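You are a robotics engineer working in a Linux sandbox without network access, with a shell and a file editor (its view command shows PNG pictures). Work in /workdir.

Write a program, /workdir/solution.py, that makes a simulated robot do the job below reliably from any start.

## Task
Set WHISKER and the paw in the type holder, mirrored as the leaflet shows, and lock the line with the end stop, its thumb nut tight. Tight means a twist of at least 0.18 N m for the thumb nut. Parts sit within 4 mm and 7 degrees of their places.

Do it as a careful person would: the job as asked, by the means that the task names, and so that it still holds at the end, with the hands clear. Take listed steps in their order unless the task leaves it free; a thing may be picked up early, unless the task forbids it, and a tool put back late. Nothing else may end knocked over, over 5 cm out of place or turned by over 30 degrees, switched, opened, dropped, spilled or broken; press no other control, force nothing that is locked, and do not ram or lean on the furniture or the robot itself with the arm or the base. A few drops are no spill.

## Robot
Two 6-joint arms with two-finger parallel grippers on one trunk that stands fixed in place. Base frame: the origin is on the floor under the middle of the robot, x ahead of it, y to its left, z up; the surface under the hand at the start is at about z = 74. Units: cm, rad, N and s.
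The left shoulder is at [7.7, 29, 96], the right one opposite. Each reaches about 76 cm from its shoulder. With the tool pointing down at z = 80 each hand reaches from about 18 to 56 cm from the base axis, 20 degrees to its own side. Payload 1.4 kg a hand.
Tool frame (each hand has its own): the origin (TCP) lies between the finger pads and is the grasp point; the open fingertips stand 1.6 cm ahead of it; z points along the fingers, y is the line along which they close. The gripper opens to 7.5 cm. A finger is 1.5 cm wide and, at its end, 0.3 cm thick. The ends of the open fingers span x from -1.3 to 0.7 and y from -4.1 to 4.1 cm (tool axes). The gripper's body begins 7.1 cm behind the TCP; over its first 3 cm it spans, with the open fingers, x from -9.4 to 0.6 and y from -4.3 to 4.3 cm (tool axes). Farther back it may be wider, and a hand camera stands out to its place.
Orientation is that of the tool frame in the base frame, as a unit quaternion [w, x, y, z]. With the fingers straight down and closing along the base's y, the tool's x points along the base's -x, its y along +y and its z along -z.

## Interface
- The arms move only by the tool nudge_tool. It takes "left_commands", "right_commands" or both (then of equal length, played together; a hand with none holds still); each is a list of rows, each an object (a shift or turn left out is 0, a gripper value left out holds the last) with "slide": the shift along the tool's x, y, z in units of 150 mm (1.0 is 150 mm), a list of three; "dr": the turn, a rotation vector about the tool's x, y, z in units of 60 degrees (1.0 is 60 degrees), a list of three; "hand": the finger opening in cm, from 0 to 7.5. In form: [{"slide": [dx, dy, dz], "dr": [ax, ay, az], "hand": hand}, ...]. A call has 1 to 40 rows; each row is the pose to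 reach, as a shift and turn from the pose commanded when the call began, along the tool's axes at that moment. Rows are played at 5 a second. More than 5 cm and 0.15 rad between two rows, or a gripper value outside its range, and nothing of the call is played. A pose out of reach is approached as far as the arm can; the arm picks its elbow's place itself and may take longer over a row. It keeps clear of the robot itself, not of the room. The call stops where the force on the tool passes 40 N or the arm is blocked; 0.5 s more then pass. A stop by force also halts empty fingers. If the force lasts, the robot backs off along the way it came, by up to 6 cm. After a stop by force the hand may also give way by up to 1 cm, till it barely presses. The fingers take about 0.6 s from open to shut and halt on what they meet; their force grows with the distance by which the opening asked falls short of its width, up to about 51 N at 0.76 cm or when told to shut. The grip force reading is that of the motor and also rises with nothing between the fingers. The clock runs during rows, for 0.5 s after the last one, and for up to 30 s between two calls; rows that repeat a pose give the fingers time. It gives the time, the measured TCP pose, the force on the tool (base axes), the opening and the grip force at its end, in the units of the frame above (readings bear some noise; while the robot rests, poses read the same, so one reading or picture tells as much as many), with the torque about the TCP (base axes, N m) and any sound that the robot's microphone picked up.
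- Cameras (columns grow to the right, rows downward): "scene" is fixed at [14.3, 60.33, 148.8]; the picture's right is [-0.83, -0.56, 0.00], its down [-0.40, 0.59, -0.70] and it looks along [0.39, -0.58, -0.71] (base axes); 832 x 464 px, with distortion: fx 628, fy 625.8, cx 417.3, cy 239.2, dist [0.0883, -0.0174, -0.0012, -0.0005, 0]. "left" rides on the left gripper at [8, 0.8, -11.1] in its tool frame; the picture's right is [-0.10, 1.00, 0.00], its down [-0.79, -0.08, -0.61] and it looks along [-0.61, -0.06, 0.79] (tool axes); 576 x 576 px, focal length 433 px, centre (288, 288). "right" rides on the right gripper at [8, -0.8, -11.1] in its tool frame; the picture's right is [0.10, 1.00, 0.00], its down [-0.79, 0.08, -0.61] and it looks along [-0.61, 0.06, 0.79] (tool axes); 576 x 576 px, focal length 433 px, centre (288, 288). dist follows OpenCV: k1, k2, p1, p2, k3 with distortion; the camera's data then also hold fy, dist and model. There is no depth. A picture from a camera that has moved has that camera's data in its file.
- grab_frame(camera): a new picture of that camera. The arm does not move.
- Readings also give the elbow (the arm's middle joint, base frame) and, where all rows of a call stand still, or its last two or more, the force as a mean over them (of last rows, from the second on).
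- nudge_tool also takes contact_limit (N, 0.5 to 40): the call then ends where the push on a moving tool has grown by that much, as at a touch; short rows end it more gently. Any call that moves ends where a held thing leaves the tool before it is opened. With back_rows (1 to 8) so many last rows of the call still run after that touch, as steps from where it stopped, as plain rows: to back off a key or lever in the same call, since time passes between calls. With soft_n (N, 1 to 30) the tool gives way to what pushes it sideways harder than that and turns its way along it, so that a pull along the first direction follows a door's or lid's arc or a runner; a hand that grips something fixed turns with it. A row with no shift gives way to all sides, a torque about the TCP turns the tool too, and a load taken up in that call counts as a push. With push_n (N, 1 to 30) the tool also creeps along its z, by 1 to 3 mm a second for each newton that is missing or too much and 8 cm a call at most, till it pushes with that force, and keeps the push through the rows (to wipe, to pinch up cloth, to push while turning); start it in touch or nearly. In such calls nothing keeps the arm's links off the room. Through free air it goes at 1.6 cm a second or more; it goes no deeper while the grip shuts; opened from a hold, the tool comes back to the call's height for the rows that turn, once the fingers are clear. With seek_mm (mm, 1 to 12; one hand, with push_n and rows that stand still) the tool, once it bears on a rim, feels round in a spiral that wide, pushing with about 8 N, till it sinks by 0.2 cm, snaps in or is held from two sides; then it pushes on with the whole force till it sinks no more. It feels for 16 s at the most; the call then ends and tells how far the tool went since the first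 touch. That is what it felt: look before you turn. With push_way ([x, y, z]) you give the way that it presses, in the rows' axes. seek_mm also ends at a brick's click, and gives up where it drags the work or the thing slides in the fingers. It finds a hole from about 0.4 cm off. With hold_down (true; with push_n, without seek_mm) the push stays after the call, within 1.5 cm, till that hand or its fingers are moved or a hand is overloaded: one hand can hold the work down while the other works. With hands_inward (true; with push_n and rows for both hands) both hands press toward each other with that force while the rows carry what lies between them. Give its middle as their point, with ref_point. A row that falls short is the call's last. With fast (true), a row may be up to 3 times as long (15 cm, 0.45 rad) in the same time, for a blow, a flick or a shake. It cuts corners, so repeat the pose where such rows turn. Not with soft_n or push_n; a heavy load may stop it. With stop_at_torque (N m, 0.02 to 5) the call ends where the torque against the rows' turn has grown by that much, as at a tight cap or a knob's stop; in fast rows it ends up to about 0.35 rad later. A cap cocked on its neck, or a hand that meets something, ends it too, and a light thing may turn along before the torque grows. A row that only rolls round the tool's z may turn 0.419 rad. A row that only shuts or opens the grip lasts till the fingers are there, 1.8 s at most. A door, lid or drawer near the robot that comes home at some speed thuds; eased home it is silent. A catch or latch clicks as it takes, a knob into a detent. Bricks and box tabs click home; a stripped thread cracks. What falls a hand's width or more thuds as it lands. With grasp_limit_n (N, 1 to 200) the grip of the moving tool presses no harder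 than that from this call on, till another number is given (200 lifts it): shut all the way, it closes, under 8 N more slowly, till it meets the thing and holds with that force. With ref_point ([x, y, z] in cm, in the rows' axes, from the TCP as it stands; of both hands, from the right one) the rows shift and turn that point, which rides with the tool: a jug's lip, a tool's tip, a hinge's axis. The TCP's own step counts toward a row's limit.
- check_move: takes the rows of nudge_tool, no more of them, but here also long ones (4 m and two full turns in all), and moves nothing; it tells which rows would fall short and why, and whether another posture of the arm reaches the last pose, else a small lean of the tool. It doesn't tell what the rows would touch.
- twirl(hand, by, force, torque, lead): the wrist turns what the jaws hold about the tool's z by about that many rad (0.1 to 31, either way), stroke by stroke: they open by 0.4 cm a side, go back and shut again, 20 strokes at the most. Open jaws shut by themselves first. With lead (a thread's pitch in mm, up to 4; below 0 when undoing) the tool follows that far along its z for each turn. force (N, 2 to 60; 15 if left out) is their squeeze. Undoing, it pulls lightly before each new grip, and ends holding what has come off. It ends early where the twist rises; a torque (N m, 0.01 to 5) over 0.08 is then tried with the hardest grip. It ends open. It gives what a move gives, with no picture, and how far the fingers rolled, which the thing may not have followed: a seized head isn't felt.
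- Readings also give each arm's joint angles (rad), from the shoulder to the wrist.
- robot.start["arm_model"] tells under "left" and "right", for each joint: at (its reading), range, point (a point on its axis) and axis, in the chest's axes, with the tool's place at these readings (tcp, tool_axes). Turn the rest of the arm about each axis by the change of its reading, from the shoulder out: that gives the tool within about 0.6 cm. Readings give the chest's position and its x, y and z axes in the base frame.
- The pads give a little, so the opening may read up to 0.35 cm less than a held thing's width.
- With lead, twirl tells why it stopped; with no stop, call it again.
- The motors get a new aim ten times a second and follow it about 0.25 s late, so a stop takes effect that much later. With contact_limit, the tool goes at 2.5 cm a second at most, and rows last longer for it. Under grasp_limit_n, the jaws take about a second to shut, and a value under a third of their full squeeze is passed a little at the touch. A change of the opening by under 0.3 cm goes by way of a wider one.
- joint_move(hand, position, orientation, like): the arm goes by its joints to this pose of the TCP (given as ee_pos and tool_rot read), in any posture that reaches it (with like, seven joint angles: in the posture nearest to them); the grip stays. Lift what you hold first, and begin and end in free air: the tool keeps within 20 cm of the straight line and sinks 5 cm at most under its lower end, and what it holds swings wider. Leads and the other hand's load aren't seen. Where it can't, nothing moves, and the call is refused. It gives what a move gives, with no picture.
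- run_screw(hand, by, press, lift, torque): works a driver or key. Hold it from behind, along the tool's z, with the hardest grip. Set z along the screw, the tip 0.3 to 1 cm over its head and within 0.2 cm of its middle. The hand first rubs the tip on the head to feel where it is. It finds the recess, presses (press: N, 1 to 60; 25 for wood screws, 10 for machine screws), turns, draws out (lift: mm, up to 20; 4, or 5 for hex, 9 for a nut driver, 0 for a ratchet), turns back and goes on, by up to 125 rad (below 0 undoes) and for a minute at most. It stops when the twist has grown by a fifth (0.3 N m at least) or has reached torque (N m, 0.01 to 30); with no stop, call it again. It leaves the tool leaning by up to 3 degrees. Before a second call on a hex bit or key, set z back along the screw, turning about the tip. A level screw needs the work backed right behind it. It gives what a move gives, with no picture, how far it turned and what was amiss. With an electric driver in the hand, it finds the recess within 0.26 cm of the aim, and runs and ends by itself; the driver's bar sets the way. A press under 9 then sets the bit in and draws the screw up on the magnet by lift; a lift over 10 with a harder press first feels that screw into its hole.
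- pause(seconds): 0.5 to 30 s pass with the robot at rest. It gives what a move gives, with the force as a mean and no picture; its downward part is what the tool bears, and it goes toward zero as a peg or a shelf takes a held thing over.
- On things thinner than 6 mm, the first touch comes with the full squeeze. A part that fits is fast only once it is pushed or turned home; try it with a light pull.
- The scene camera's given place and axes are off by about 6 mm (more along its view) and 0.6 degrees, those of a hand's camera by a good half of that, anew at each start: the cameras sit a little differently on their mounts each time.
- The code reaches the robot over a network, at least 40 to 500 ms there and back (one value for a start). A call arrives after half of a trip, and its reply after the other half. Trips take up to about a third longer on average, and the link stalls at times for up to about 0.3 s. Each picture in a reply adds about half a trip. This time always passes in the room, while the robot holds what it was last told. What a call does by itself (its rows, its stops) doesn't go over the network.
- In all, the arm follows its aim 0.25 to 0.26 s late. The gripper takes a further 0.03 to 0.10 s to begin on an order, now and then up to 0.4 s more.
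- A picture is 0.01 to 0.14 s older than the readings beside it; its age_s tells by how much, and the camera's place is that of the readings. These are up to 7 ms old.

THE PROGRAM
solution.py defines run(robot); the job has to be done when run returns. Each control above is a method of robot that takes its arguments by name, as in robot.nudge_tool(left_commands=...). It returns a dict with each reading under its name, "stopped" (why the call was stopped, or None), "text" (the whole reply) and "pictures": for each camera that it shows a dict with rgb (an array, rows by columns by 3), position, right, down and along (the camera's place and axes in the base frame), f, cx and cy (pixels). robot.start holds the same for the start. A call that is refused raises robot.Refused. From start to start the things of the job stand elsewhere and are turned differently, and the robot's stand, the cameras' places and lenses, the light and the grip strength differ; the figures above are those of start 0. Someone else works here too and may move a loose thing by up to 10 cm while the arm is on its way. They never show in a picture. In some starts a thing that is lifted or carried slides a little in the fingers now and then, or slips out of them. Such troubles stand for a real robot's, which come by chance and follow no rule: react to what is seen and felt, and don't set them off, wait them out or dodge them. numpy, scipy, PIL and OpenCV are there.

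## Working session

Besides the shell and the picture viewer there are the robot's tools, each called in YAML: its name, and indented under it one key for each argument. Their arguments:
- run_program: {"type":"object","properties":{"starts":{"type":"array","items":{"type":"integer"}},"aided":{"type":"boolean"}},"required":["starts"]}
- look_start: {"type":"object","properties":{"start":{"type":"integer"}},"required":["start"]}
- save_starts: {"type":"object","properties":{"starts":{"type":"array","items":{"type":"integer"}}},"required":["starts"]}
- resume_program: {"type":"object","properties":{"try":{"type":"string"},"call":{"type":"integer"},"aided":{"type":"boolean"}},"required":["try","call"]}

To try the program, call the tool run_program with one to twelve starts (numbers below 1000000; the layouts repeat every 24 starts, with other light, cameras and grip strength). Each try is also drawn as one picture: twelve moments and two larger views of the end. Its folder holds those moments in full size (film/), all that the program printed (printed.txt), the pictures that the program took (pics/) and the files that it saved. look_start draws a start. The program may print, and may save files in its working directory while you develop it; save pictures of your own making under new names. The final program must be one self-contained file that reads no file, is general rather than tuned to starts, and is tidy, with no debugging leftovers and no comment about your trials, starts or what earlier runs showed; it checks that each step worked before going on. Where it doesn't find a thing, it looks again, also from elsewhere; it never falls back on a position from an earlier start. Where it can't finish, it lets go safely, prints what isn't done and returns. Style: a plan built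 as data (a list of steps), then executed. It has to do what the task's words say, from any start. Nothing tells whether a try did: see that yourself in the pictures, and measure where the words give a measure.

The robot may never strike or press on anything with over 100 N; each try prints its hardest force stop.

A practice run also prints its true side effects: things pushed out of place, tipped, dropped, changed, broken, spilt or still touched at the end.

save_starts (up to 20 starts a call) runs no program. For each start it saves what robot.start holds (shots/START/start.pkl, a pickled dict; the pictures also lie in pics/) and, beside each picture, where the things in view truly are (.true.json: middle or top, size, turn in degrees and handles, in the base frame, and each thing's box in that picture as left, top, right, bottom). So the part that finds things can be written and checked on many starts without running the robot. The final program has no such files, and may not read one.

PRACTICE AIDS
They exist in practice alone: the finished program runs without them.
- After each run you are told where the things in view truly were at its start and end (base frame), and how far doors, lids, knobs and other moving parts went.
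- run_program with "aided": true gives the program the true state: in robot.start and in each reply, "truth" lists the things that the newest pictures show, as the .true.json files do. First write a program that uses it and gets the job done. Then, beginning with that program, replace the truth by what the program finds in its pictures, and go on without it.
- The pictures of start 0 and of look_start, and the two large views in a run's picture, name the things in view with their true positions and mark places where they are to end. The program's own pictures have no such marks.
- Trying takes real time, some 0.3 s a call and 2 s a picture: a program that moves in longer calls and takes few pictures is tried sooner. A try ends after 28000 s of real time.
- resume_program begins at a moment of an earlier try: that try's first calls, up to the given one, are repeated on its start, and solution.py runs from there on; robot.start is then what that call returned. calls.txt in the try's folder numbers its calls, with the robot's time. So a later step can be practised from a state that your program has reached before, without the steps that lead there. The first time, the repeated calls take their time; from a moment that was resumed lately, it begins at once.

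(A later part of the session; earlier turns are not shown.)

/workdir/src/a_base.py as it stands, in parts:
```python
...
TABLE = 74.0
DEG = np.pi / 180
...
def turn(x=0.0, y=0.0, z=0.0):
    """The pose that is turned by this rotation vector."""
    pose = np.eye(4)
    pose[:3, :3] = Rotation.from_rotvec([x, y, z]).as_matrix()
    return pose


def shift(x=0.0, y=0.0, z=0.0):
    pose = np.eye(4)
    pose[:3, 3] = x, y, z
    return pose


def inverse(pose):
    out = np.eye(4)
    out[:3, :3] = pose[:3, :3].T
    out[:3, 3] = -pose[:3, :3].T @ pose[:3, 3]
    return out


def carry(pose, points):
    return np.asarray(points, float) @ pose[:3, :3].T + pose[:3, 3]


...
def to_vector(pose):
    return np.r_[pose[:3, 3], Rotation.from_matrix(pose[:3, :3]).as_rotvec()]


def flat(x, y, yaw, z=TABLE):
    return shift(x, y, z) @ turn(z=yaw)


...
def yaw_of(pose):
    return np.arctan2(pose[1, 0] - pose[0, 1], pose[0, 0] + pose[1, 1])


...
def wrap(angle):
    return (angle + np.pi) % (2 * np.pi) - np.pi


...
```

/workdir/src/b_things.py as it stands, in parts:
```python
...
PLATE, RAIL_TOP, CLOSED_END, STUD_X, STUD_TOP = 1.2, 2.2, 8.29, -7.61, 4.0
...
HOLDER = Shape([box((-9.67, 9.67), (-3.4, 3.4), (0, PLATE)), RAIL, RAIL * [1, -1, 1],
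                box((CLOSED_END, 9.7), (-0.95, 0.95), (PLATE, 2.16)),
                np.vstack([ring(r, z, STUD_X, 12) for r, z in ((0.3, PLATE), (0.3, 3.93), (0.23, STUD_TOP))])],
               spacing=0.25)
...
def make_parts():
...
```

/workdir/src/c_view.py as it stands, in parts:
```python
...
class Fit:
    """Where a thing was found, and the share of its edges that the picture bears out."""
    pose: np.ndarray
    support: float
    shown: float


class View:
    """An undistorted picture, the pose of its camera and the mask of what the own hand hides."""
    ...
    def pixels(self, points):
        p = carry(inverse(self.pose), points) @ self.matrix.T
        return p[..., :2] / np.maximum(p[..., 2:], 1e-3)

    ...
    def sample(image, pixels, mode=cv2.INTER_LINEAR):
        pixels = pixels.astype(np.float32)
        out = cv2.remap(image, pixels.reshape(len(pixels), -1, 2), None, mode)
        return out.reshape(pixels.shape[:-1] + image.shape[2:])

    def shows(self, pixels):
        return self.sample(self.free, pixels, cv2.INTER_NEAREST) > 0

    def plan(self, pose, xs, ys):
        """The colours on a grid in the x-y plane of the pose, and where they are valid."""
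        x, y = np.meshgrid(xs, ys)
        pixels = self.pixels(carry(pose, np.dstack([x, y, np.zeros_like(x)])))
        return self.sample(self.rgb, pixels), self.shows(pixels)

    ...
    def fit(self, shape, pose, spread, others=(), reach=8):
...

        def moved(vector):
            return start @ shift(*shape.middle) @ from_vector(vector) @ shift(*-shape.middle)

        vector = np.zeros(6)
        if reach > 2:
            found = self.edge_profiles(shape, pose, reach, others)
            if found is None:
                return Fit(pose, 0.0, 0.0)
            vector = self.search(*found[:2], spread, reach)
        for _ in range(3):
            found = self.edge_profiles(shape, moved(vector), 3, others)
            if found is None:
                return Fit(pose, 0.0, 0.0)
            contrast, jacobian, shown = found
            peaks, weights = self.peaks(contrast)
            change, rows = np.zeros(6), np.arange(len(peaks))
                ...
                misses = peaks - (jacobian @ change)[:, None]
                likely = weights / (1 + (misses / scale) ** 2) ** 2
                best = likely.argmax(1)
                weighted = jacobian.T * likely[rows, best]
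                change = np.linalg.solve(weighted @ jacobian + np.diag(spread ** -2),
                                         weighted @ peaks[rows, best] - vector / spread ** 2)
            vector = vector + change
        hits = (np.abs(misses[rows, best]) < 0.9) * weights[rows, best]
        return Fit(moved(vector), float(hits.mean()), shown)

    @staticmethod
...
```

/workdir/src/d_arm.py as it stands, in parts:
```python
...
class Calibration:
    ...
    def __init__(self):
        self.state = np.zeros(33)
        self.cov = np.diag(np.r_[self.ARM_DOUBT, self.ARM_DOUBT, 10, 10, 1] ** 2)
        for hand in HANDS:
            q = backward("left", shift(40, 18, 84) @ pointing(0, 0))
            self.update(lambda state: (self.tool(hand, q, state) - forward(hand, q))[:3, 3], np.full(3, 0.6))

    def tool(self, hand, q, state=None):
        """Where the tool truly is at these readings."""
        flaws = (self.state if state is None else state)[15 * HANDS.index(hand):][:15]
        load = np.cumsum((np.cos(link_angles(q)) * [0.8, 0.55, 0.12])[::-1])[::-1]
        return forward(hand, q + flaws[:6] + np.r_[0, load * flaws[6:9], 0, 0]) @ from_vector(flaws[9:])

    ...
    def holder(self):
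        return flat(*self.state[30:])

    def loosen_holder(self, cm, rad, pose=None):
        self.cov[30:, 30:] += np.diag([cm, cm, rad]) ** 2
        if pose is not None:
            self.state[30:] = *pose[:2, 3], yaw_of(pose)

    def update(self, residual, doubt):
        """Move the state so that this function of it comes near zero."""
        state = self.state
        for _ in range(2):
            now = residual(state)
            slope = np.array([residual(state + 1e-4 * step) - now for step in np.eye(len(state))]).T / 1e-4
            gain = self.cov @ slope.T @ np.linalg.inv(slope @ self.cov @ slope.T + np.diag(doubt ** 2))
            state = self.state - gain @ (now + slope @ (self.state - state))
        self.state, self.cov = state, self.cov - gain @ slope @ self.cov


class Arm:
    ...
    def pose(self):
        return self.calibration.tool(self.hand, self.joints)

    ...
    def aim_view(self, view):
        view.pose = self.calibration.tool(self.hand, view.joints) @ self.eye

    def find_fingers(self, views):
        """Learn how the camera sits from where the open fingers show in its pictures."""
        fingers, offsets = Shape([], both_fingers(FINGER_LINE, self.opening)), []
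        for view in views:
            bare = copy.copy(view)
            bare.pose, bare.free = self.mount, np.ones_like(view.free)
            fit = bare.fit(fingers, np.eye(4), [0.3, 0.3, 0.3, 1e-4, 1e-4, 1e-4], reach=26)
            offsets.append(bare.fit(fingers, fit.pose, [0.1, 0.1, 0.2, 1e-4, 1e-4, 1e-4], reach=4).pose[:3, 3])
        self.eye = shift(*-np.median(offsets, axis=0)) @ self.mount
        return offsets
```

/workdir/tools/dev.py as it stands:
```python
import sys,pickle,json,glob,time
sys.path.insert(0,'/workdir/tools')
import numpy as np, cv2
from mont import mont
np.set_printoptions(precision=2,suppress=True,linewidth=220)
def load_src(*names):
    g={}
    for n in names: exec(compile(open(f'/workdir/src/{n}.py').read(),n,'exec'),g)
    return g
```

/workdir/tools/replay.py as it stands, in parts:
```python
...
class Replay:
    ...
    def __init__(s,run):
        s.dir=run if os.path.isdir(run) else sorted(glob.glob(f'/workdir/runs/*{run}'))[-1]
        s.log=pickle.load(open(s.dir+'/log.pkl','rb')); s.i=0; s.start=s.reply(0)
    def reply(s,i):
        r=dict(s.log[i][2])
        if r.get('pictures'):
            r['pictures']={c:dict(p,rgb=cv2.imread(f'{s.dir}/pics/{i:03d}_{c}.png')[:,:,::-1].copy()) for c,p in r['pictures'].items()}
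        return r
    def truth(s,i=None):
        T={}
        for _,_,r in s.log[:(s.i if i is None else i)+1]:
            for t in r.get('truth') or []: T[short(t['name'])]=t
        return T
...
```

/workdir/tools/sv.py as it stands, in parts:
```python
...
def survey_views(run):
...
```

View /workdir/view/a.png

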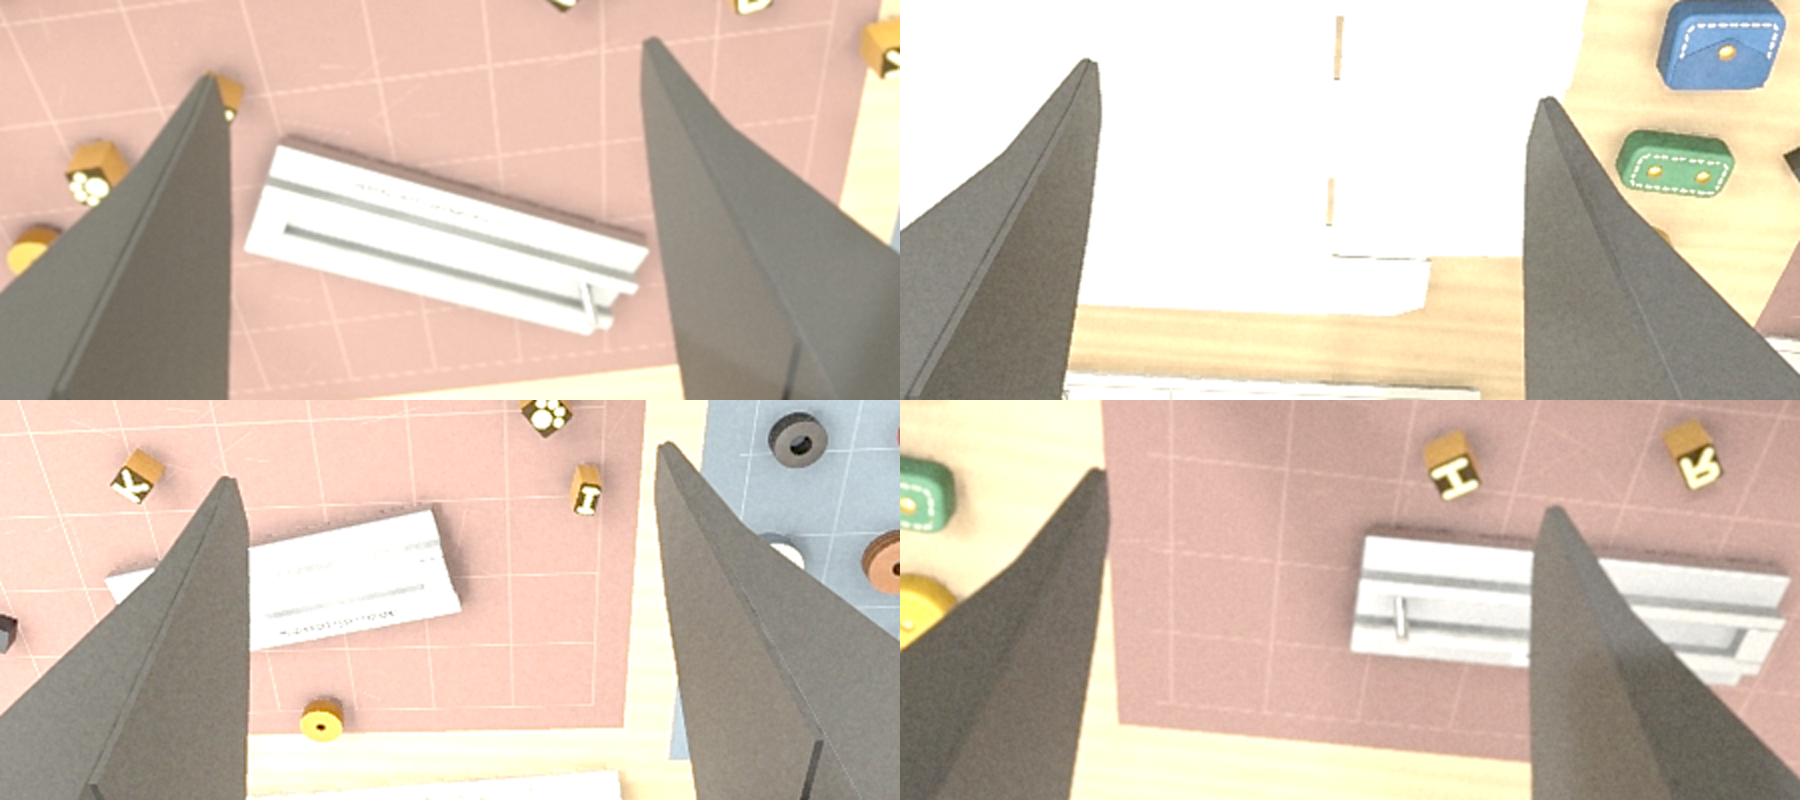

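```bash
cd /workdir && ls runs/008_start25/pics | grep png | tr '\n' ' '; head -12 runs/008_start25/calls.txt; ls runs/008_start25; ls runs/006_start3/pics | wc -l
```

```text
000_left.png 000_right.png 000_scene.png 003_left.png 006_left.png 008_left.png 011_left.png 013_left.png 016_left.png 018_left.png 022_right.png 025_right.png 027_right.png 029_right.png 032_right.png 034_right.png 036_right.png 1 3.5 s nudge_tool
2 4.7 s nudge_tool
3 4.9 s grab_frame
4 6.5 s nudge_tool
5 6.7 s grab_frame
6 9.7 s nudge_tool
7 9.8 s grab_frame
8 13.8 s nudge_tool
9 13.9 s grab_frame
10 16.3 s nudge_tool
11 16.5 s grab_frame
12 19.4 s nudge_tool
calls.txt
film
film.png
log.pkl
pics
printed.txt
solution.py
56
```

```bash
cd /workdir && python3 - <<'E'
s=open('tools/replay.py').read()
s=s.replace("s.i=0; s.start=s.reply(0)","s.i=0\n        F=sorted((f for f in glob.glob(s.dir+'/pics/*.png') if not os.path.basename(f).startswith('000')),key=lambda f:int(os.path.basename(f).split('_')[0]))\n        s.files=dict(zip([i for i,l in enumerate(s.log) if l[0]=='grab_frame'],F)); s.start=s.reply(0)")
s=s.replace("cv2.imread(f'{s.dir}/pics/{i:03d}_{c}.png')","cv2.imread(s.files[i] if i else f'{s.dir}/pics/000_{c}.png')")
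open('tools/replay.py','w').write(s)
E
python3 tools/sv.py
```

```text
(no output)
```

View /workdir/view/a.png

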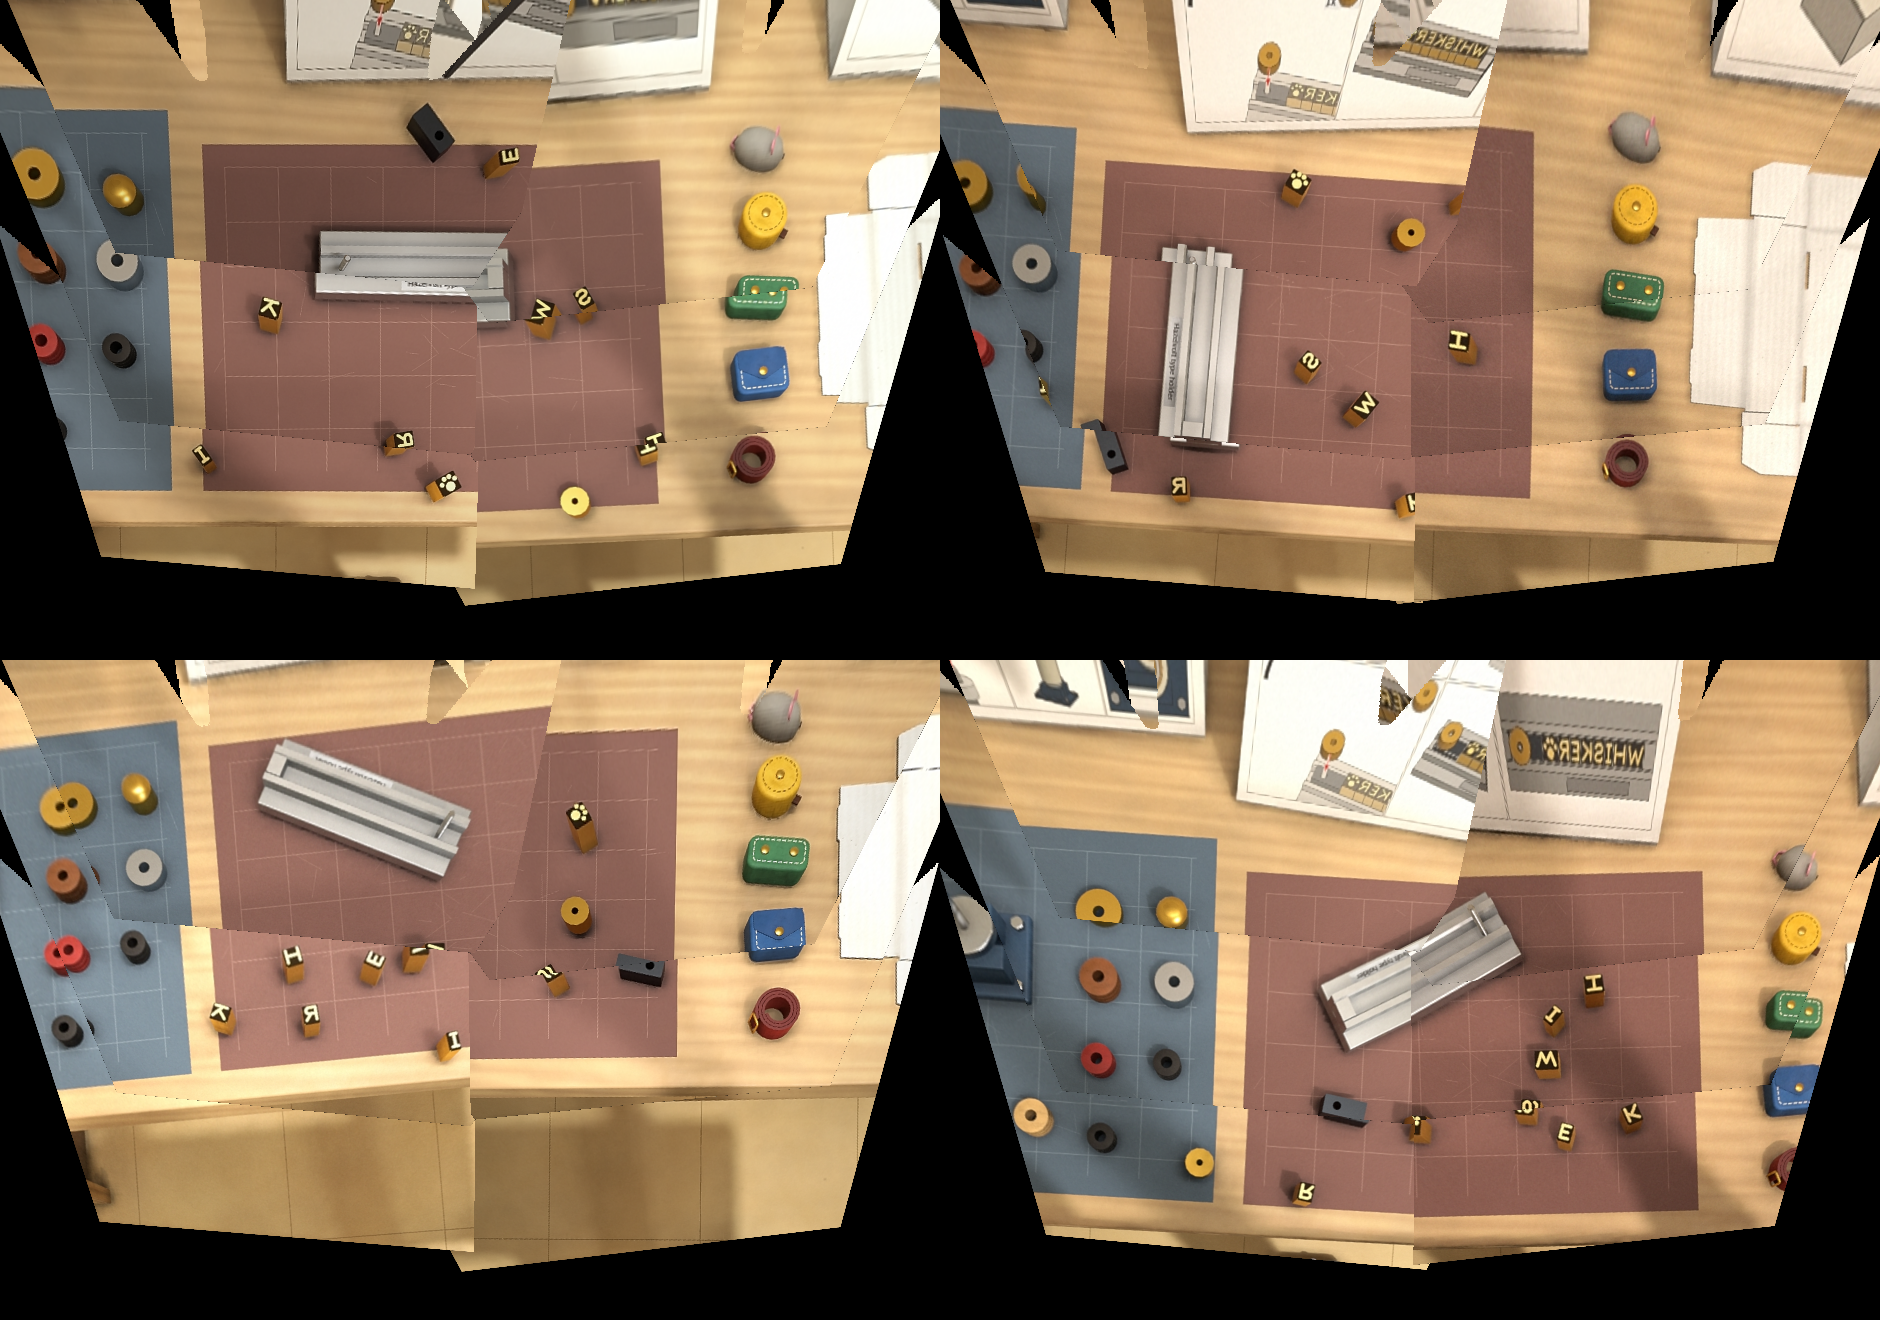

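```bash
cd /workdir && python3 - <<'E'
s=open('src/c_view.py').read()
s=s.replace('''    """Where a thing was found, and the share of its edges that the picture bears out."""
    pose: np.ndarray
    support: float
    shown: float
''','''    """Where a thing was found, the share of its edges that is in view and of those that the picture bears
    out, and the covariance of what the picture alone tells (shift and turn about the shape's middle)."""
    pose: np.ndarray
    support: float = 0.0
    shown: float = 0.0
    cov: np.ndarray = None
''')
s=s.replace("Fit(pose, 0.0, 0.0)","Fit(pose)")
s=s.replace('''        return Fit(moved(vector), float(hits.mean()), shown)
''','''        cov = np.linalg.inv(weighted @ jacobian / 6 + np.diag([0.1] * 3 + [10.0] * 3))
        return Fit(moved(vector), float(hits.mean()), shown, cov)
''')
open('src/c_view.py','w').write(s)
s=open('src/d_arm.py').read()
s=s.replace('''    def update(self, residual, doubt):
        """Move the state so that this function of it comes near zero."""
        state = self.state
        for _ in range(2):
            now = residual(state)
            slope = np.array([residual(state + 1e-4 * step) - now for step in np.eye(len(state))]).T / 1e-4
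            gain = self.cov @ slope.T @ np.linalg.inv(slope @ self.cov @ slope.T + np.diag(doubt ** 2))
            state = self.state - gain @ (now + slope @ (self.state - state))
        self.state, self.cov = state, self.cov - gain @ slope @ self.cov
''','''    def update(self, residual, noise):
        """Move the state so that this function of it comes near zero, unless that is too unlikely."""
        state = self.state
        for _ in range(2):
            now = residual(state)
            slope = np.array([residual(state + 1e-4 * step) - now for step in np.eye(len(state))]).T / 1e-4
            surprise = now + slope @ (self.state - state)
            weight = np.linalg.inv(slope @ self.cov @ slope.T + noise)
            gain = self.cov @ slope.T @ weight
            state = self.state - gain @ surprise
        self.last = surprise, surprise @ weight @ surprise
        if surprise @ weight @ surprise > 28:
            return False
        self.state, self.cov = state, self.cov - gain @ slope @ self.cov
        return True

    def see_holder(self, view, fit):
        """Learn from a sight of the holder. If it doesn't agree with the last, the holder was moved."""
        seen = inverse(view.pose) @ fit.pose @ shift(*HOLDER.middle)

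        def residual(state):
            middle = flat(*state[30:]) @ shift(*HOLDER.middle)
            return to_vector(inverse(middle) @ self.tool(view.arm.hand, view.joints, state) @ view.arm.eye @ seen)

        far = 0.009 * np.linalg.norm(seen[:3, 3])
        noise = fit.cov + np.diag([far] * 3 + [0.5 * DEG] * 3) ** 2
        if self.update(residual, noise):
            return True
        before = self.state.copy(), self.cov.copy()
        self.loosen_holder(10, 1, fit.pose)
        if self.update(residual, noise):
            return True
        self.state, self.cov = before
        return False
''')
s=s.replace("np.full(3, 0.6))","0.6 ** 2 * np.eye(3))")
s=s.replace("            bare.pose, bare.free = self.mount, np.ones_like(view.free)","            bare.pose, bare.free = self.mount, np.ones_like(view.free)")
open('src/d_arm.py','w').write(s)
E
cat > src/e_find.py <<'E'


# ---------------------------------------------------------------------------------- finding things

BENCH = (18.0, 86.0, -40.0, 60.0)


def grid(area, step):
    return np.arange(area[0], area[1], step), np.arange(area[2], area[3], step)


def find_mat(views):
    """The red mat's least and greatest x and y."""
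    xs, ys = grid(BENCH, 0.25)
    votes = np.zeros((len(ys), len(xs)))
    for view in views:
        rgb, valid = view.plan(shift(z=TABLE), xs, ys)
        r, g, b = np.moveaxis(np.log(rgb + 5), 2, 0)
        red = (r - g > 0.17) & (g - b < 0.75 * (r - g) - 0.02)
        distance = np.hypot(np.hypot(xs[None] - view.pose[0, 3], ys[:, None] - view.pose[1, 3]), 20)
        votes += np.where(red, 1, -1) * valid / distance ** 4
    labels, count = ndimage.label(ndimage.binary_opening(votes > 0, iterations=4))
    if count == 0:
        return None
    mat = labels == np.bincount(labels[labels > 0]).argmax()
    along, across = mat.sum(0), mat.sum(1)
    return np.r_[xs[along > 0.3 * along.max()][[0, -1]], ys[across > 0.3 * across.max()][[0, -1]]]


def guess_holder(view, area):
    """The pose, up to a half turn, of the grey patch that is most like the holder."""
    step = 0.4
    xs, ys = grid(np.add(area, [-12, 12, -12, 12]), step)
    rgb, valid = view.plan(shift(z=TABLE + 1.6), xs, ys)
    r, g, b = np.moveaxis(rgb, 2, 0)
    light = r + g + b + 30
    colour = np.maximum(r - b, 1.3 * np.abs(r - g)) / light
    grey = (np.clip(np.minimum((0.1 - colour) / 0.03, (light - 200) / 50), -1, 1) * valid).astype(np.float32)
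    x, y = np.meshgrid(*[np.arange(-32, 33) * step] * 2)
    best = (-1, None)
    for yaw in np.arange(0, 180, 3) * DEG:
        out = np.maximum(np.abs(x * np.cos(yaw) + y * np.sin(yaw)) - 9.7,
                         np.abs(y * np.cos(yaw) - x * np.sin(yaw)) - 3.4)
        inside, around = out < 0, (out > 0.3) & (out < 1.8)
        kernel = (inside / inside.sum() - around / around.sum()).astype(np.float32)
        _, score, _, (i, j) = cv2.minMaxLoc(cv2.filter2D(grey, -1, kernel)[30:-30, 30:-30])
        if score > best[0]:
            best = score, flat(xs[i + 30], ys[j + 30], yaw)
    return best[1]


def fit_holder(view, guess, others=()):
    """Fit the holder from a rough guess. others: shapes that hide it, with their poses."""
    fit = view.fit(HOLDER, guess, [0.6, 0.5, 0.6, 0.04, 0.04, 0.03], others, reach=16)
    return view.fit(HOLDER, fit.pose, [0.25, 0.15, 0.3, 0.02, 0.02, 0.01], others, reach=6)


def label_ink(view, pose):
    """How much print shows where the holder's label would be."""
    rgb, valid = view.plan(pose @ shift(z=PLATE), np.arange(-1, 6, 0.05), np.arange(-2.75, -2.3, 0.1))
    tone = np.log(rgb[..., 1] + 20)
    ripple = np.abs(tone - ndimage.gaussian_filter1d(tone, 8, axis=1))
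    return float((ripple * ndimage.binary_erosion(valid, np.ones((1, 31)))).mean())
E
cat > tools/t_cal.py <<'E'
from sv import *
def calibrate(run,verbose=False):
    R,cal,arms,V=survey_views(run); mat=find_mat(V); first=True; out=[]
    for v in V:
        v.arm.aim_view(v); g=guess_holder(v,mat)
        fs=[fit_holder(v,g@turn(z=a)) for a in(0,np.pi)]
        t=v.truth['type holder']; Tt=flat(*t['centre'][:2],t['yaw']*DEG)
        if abs(wrap(yaw_of(fs[0].pose)-yaw_of(Tt)))>np.pi/2: fs=fs[::-1]
        f=fs[0]; e=to_vector(inverse(Tt)@f.pose); ok=None
        if f.support>0.55 and f.shown>0.35:
            if first: cal.loosen_holder(10,1,f.pose); first=False
            ok=cal.see_holder(v,f)
        if verbose: print(v.i,v.arm.hand[0],'d %.0f sup %.2f/%.2f shown %.2f ink %.3f/%.3f'%(np.linalg.norm(v.pose[:3,3]-Tt[:3,3]),f.support,fs[1].support,f.shown,label_ink(v,f.pose),label_ink(v,fs[1].pose)),e[:3],e[3:]/DEG,ok,'%.0f'%cal.last[1] if ok is not None else '')
    for v in V: v.arm.aim_view(v)
    e=to_vector(inverse(Tt)@cal.holder)
    print(run,'holder err',e[:2],'%.1f'%(e[5]/DEG),'mat',mat,find_mat(V))
    return R,cal,arms,V,find_mat(V)
if __name__=='__main__':
    for k in range(24,36): calibrate(f'008_start{k}',k in(26,29,33))
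E
time python3 tools/t_cal.py
```

```text
008_start24 holder err [-0.59 -0.8 ] 0.3 mat [ 32.25  65.5  -12.    30.75] [ 31.    64.25 -13.    32.5 ]
008_start25 holder err [-0.48 -1.04] 0.8 mat [32.25 67.25 -8.   37.5 ] [30.5  63.75 -8.   37.5 ]
3 l d 61 sup 0.74/0.56 shown 0.40 ink 0.000/0.008 [ 0.39 -0.44 -0.26] [1.78 2.11 0.51] True 1
5 l d 56 sup 0.15/0.15 shown 0.21 ink 0.000/0.004 [-10.8   -6.45  -0.12] [-0.46  0.55 61.26] None 
7 l d 50 sup 0.18/0.16 shown 0.07 ink 0.000/0.000 [-28.51  -2.21   0.08] [  0.07  -0.58 -10.12] None 
9 l d 26 sup 0.70/0.69 shown 0.86 ink 0.045/0.002 [ 1.34  0.32 -0.25] [ 2.72 -1.46 -1.35] True 9
11 l d 27 sup 0.76/0.69 shown 0.71 ink 0.047/0.002 [ 0.5  -0.29  0.37] [-1.13 -0.3   0.39] True 3
13 l d 20 sup 0.73/0.66 shown 0.48 ink 0.011/0.004 [ 0.75 -0.25 -0.22] [ 0.78 -0.46 -0.09] True 2
15 l d 22 sup 0.66/0.59 shown 0.68 ink 0.061/0.005 [ 0.44 -0.39  0.31] [-0.23 -0.57 -0.26] True 4
18 r d 43 sup 0.77/0.74 shown 0.91 ink 0.029/0.003 [-3.46  1.22  0.8 ] [4.6  2.79 2.8 ] True 17
20 r d 37 sup 0.78/0.73 shown 1.00 ink 0.041/0.003 [ 0.15 -0.05 -0.14] [ 1.28 -1.18 -0.96] True 3
22 r d 28 sup 0.76/0.72 shown 0.44 ink 0.000/0.004 [ 0.4  -0.27 -0.1 ] [ 0.7  -0.94 -0.78] True 2
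24 r d 23 sup 0.86/0.74 shown 0.36 ink 0.000/0.003 [ 0.46 -0.41 -0.5 ] [ 1.38 -0.7  -1.09] True 4
26 r d 29 sup 0.81/0.78 shown 0.86 ink 0.087/0.004 [ 0.29 -0.54 -0.42] [ 1.38 -0.52 -0.54] True 5
28 r d 25 sup 0.81/0.76 shown 0.87 ink 0.092/0.003 [ 0.15 -0.79 -0.22] [-0.13  0.39 -0.55] True 2
30 r d 30 sup 0.78/0.72 shown 0.86 ink 0.068/0.003 [ 0.23 -0.88 -0.15] [ 0.21  0.7  -0.56] True 1
008_start26 holder err [ 0.43 -0.8 ] -0.7 mat [ 27.25  61.5  -16.25  26.5 ] [ 25.5   58.75 -18.75  26.  ]
008_start27 holder err [-0.75  0.31] 0.3 mat [ 26.25  58.75 -18.75  26.5 ] [ 27.25  60.5  -18.5   26.75]
008_start28 holder err [ 0.25 -0.63] 0.3 mat [26.75 60.5  -3.25 41.  ] [25.75 58.75 -3.5  42.  ]
3 l d 42 sup 0.84/0.77 shown 1.00 ink 0.071/0.002 [-0.94  1.3  -0.71] [-0.14  1.37 -3.49] True 3
5 l d 36 sup 0.91/0.85 shown 0.93 ink 0.087/0.003 [-0.76  0.14 -0.05] [-0.9   1.1  -3.17] True 5
7 l d 31 sup 0.26/0.26 shown 0.17 ink 0.000/0.056 [-5.29  5.92  0.3 ] [ 0.03 -5.11 87.82] None 
9 l d 25 sup 0.85/0.81 shown 0.94 ink 0.135/0.004 [ 0.25  0.58 -0.08] [ 1.19 -0.6  -1.32] True 4
11 l d 31 sup 0.88/0.84 shown 0.88 ink 0.111/0.003 [0.74 0.09 0.16] [-0.06 -1.83  0.7 ] True 17
13 l d 25 sup 0.84/0.84 shown 0.76 ink 0.147/0.003 [-0.03  0.05  0.08] [ 0.21 -0.19  1.25] True 4
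15 l d 27 sup 0.84/0.81 shown 0.98 ink 0.143/0.003 [0.23 0.1  0.08] [-0.16 -0.57  1.41] True 3
18 r d 58 sup 0.19/0.16 shown 0.28 ink 0.000/0.000 [-4.55 21.53 -0.2 ] [-1.67 -1.14 17.07] None 
20 r d 53 sup 0.19/0.19 shown 0.36 ink 0.000/0.000 [-19.41  20.62  -0.17] [-0.87  1.23 46.98] None 
22 r d 47 sup 0.14/0.17 shown 0.08 ink 0.000/0.000 [-15.88   9.57   0.08] [-0.11 -0.1  37.91] None 
24 r d 32 sup 0.48/0.51 shown 1.00 ink 0.013/0.007 [-1.06 -5.72 -0.56] [-2.4   1.02 -1.15] None 
008_start29 holder err [0.07 0.12] 0.7 mat [32.   65.   -1.   41.25] [31.75 64.75 -1.   41.5 ]
008_start30 holder err [-0.44  0.09] -0.3 mat [37.   70.25 -2.75 40.5 ] [36.5  69.5  -2.5  41.75]
008_start31 holder err [ 0.39 -0.33] -0.6 mat [31.5  64.   -7.   36.25] [31.5  65.   -8.75 36.25]
008_start32 holder err [-0.01  0.38] -0.9 mat [31.5  64.25 -7.   36.5 ] [31.5  64.5  -9.   36.25]
3 l d 57 sup 0.82/0.81 shown 0.84 ink 0.002/0.003 [ 2.42  0.91 -0.77] [-0.78  0.31  6.29] True 2
5 l d 50 sup 0.80/0.73 shown 0.91 ink 0.004/0.003 [ 1.98  0.17 -0.16] [-0.87  0.21  6.41] True 2
7 l d 39 sup 0.80/0.71 shown 1.00 ink 0.026/0.003 [0.44 0.07 0.05] [0.23 0.33 3.8 ] True 2
9 l d 27 sup 0.69/0.65 shown 0.99 ink 0.005/0.004 [-0.24 -0.34  0.17] [0.1  1.48 0.06] True 8
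11 l d 31 sup 0.70/0.66 shown 1.00 ink 0.005/0.005 [ 0.31 -0.12  0.03] [ 0.28  0.42 -0.14] True 1
13 l d 24 sup 0.69/0.72 shown 0.91 ink 0.026/0.006 [ 0.11 -0.51 -0.04] [-0.51 -0.58  0.79] True 2
15 l d 26 sup 0.71/0.66 shown 0.98 ink 0.022/0.005 [ 0.16 -0.55 -0.04] [-0.57 -0.54  0.73] True 2
18 r d 64 sup 0.16/0.17 shown 0.25 ink 0.000/0.000 [-17.21   8.36  -0.02] [  0.43   0.53 -48.01] None 
20 r d 57 sup 0.87/0.78 shown 0.84 ink 0.040/0.003 [-0.94 -1.14 -0.98] [-0.58  1.85 -0.01] True 2
22 r d 49 sup 0.84/0.83 shown 0.54 ink 0.061/0.001 [ 0.55 -0.75 -0.17] [-0.58  0.32 -0.16] True 1
008_start33 holder err [ 0.17 -0.34] 0.5 mat [42.25 76.   -9.5  36.25] [42.5 75.  -8.5 36.5]
008_start34 holder err [0.77 0.87] 1.6 mat [28.25 62.75 -8.5  37.5 ] [25.5  58.75 -7.75 37.25]
008_start35 holder err [-0.02  0.21] -0.5 mat [ 26.75  60.5  -17.75  27.25] [ 26.5   59.5  -18.75  26.5 ]
real	0m58.314s
user	1m39.545s
sys	0m3.029s
```

```bash
cd /workdir && cat > tools/mkcache.py <<'E'
from t_cal import *
out={}
for k in range(24,36):
    R,cal,arms,V,mat=calibrate(f'008_start{k}')
    out[k]=dict(mat=mat,holder=cal.holder,views=[dict(i=v.i,pose=v.pose,free=np.packbits(v.free),truth=v.truth,hand=v.arm.hand) for v in V])
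pickle.dump(out,open('/tmp/cache.pkl','wb'))
E
python3 tools/mkcache.py >/dev/null; cat > tools/cached.py <<'E'
from sv import *
C=pickle.load(open('/tmp/cache.pkl','rb')); PARTS=make_parts()
def views(k):
    R=Replay(f'008_start{k}'); V=[]
    for d in C[k]['views']:
        v=View(R.reply(d['i'])['pictures'][d['hand']],d['pose']); v.free=np.unpackbits(d['free']).reshape(576,576); v.truth=R.truth(len(R.log)-1); v.i=d['i']; v.k=k; V.append(v)
    return V
def tpose(t): return flat(*t['centre'][:2],t['yaw']*DEG)
E
cat > /tmp/col.py <<'E'
import sys; sys.path.insert(0,'/workdir/tools')
from cached import *
S={}; ims=[]
def add(n,v,T,p):
    c=np.median(v.sample(v.rgb,v.pixels(carry(T,p))),0); S.setdefault(n,[]).append(c)
for k in range(24,36):
    for v in views(k):
        m=C[k]['mat']
        for n,P in (('mat',[(m[0]+5,m[2]+4,74),(m[1]-4,m[3]-4,74),(m[0]+15,m[2]+4,74)]),('wood',[(m[0]+10,m[2]-3,74),(m[1]+3,m[2]+3,74)])):
            for p in P:
                if v.shows(v.pixels(np.array([p])))[0]: add(n,v,np.eye(4),[p])
        for n,p in PARTS.items():
            T=tpose(v.truth[n]); d=np.linalg.norm(T[:3,3]-v.pose[:3,3])
            if d>42 or not v.shows(v.pixels(carry(T,p.shape.corners))).all(): continue
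            f=v.fit(p.shape,T,[0.6,0.6,0.2,0.01,0.01,0.02],reach=16)
            if f.support<0.55: continue
            e=carry(inverse(f.pose),v.pose[:3,3]); w,dd,h=p.size
            kind=n if p.glyph is None else 'type'
            if kind=='type':
                yy,xx=np.nonzero(cv2.erode(p.glyph,np.ones((20,20))));add('glyph',v,f.pose,np.c_[xx/100-2,yy/100-2,xx*0+2.3][::20])
                g=cv2.dilate(p.glyph,np.ones((25,25)))==0; yy,xx=np.nonzero(g); P=np.c_[xx/100-2,yy/100-2,xx*0+2.25]; P=P[(abs(P[:,0])<w/2-.15)&(abs(P[:,1])<.75)]
                if len(P): add('face',v,f.pose,P[::10])
            else: add(kind+' top',v,f.pose,[(0.7,0,h),(0.7,0.3,h),(0.7,-0.3,h)])
            if np.hypot(*e[:2])/e[2]>0.4:
                u=e[:2]/np.hypot(*e[:2]); s=1.34 if kind=='thumb nut' else min(w/2/abs(u[0]),dd/2/abs(u[1])); add(kind+' side',v,f.pose,[(*(u*s),h*z) for z in(.3,.5,.7)])
            S.setdefault('sup '+kind,[]).append([f.support,d,0])
for n,c in sorted(S.items()):
    c=np.array(c)
    if n.startswith('sup'): print(n,len(c),np.percentile(c[:,0],[2,20,50,98])); continue
    L=np.log(c+5); P=lambda x:np.percentile(x,[1,10,50,90,99])
    print(n.ljust(15),len(c),'G',P(c[:,1]).round(),'r-g',P(L[:,0]-L[:,1]),'g-b',P(L[:,1]-L[:,2]))
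E
time python3 /tmp/col.py
```

```text
end stop side   30 G [10. 11. 17. 22. 27.] r-g [0.2  0.22 0.32 0.42 0.45] g-b [-0.03  0.01  0.08  0.16  0.25]
end stop top    30 G [41. 47. 58. 77. 85.] r-g [-0.07 -0.05 -0.    0.02  0.06] g-b [-0.06 -0.05  0.01  0.05  0.08]
face            176 G [16. 22. 31. 46. 98.] r-g [0.1  0.25 0.33 0.41 0.46] g-b [0.39 0.48 0.62 1.09 1.49]
glyph           176 G [188. 206. 234. 255. 255.] r-g [-0.    0.    0.04  0.1   0.15] g-b [0.08 0.22 0.34 0.4  0.45]
mat             161 G [ 39.  77.  94. 113. 134.] r-g [0.16 0.29 0.33 0.37 0.41] g-b [0.05 0.08 0.12 0.19 0.87]
sup end stop 30 [0.62 0.93 0.96 0.99]
sup thumb nut 29 [0.67 0.76 0.82 0.91]
sup type 176 [0.78 0.87 0.91 0.98]
thumb nut side  26 G [37. 40. 48. 56. 61.] r-g [0.51 0.55 0.59 0.65 0.69] g-b [0.8  0.87 1.04 1.22 1.3 ]
thumb nut top   29 G [108. 116. 139. 190. 248.] r-g [0.02 0.19 0.28 0.3  0.33] g-b [0.6  0.81 0.92 0.99 1.01]
type side       169 G [ 49.  60.  82. 106. 132.] r-g [0.34 0.39 0.46 0.52 0.59] g-b [0.74 0.81 0.91 1.03 1.12]
wood            102 G [ 85. 142. 169. 209. 232.] r-g [0.04 0.07 0.18 0.23 0.38] g-b [0.08 0.14 0.32 0.36 0.37]
real	0m10.565s
user	0m18.157s
sys	0m0.245s
```

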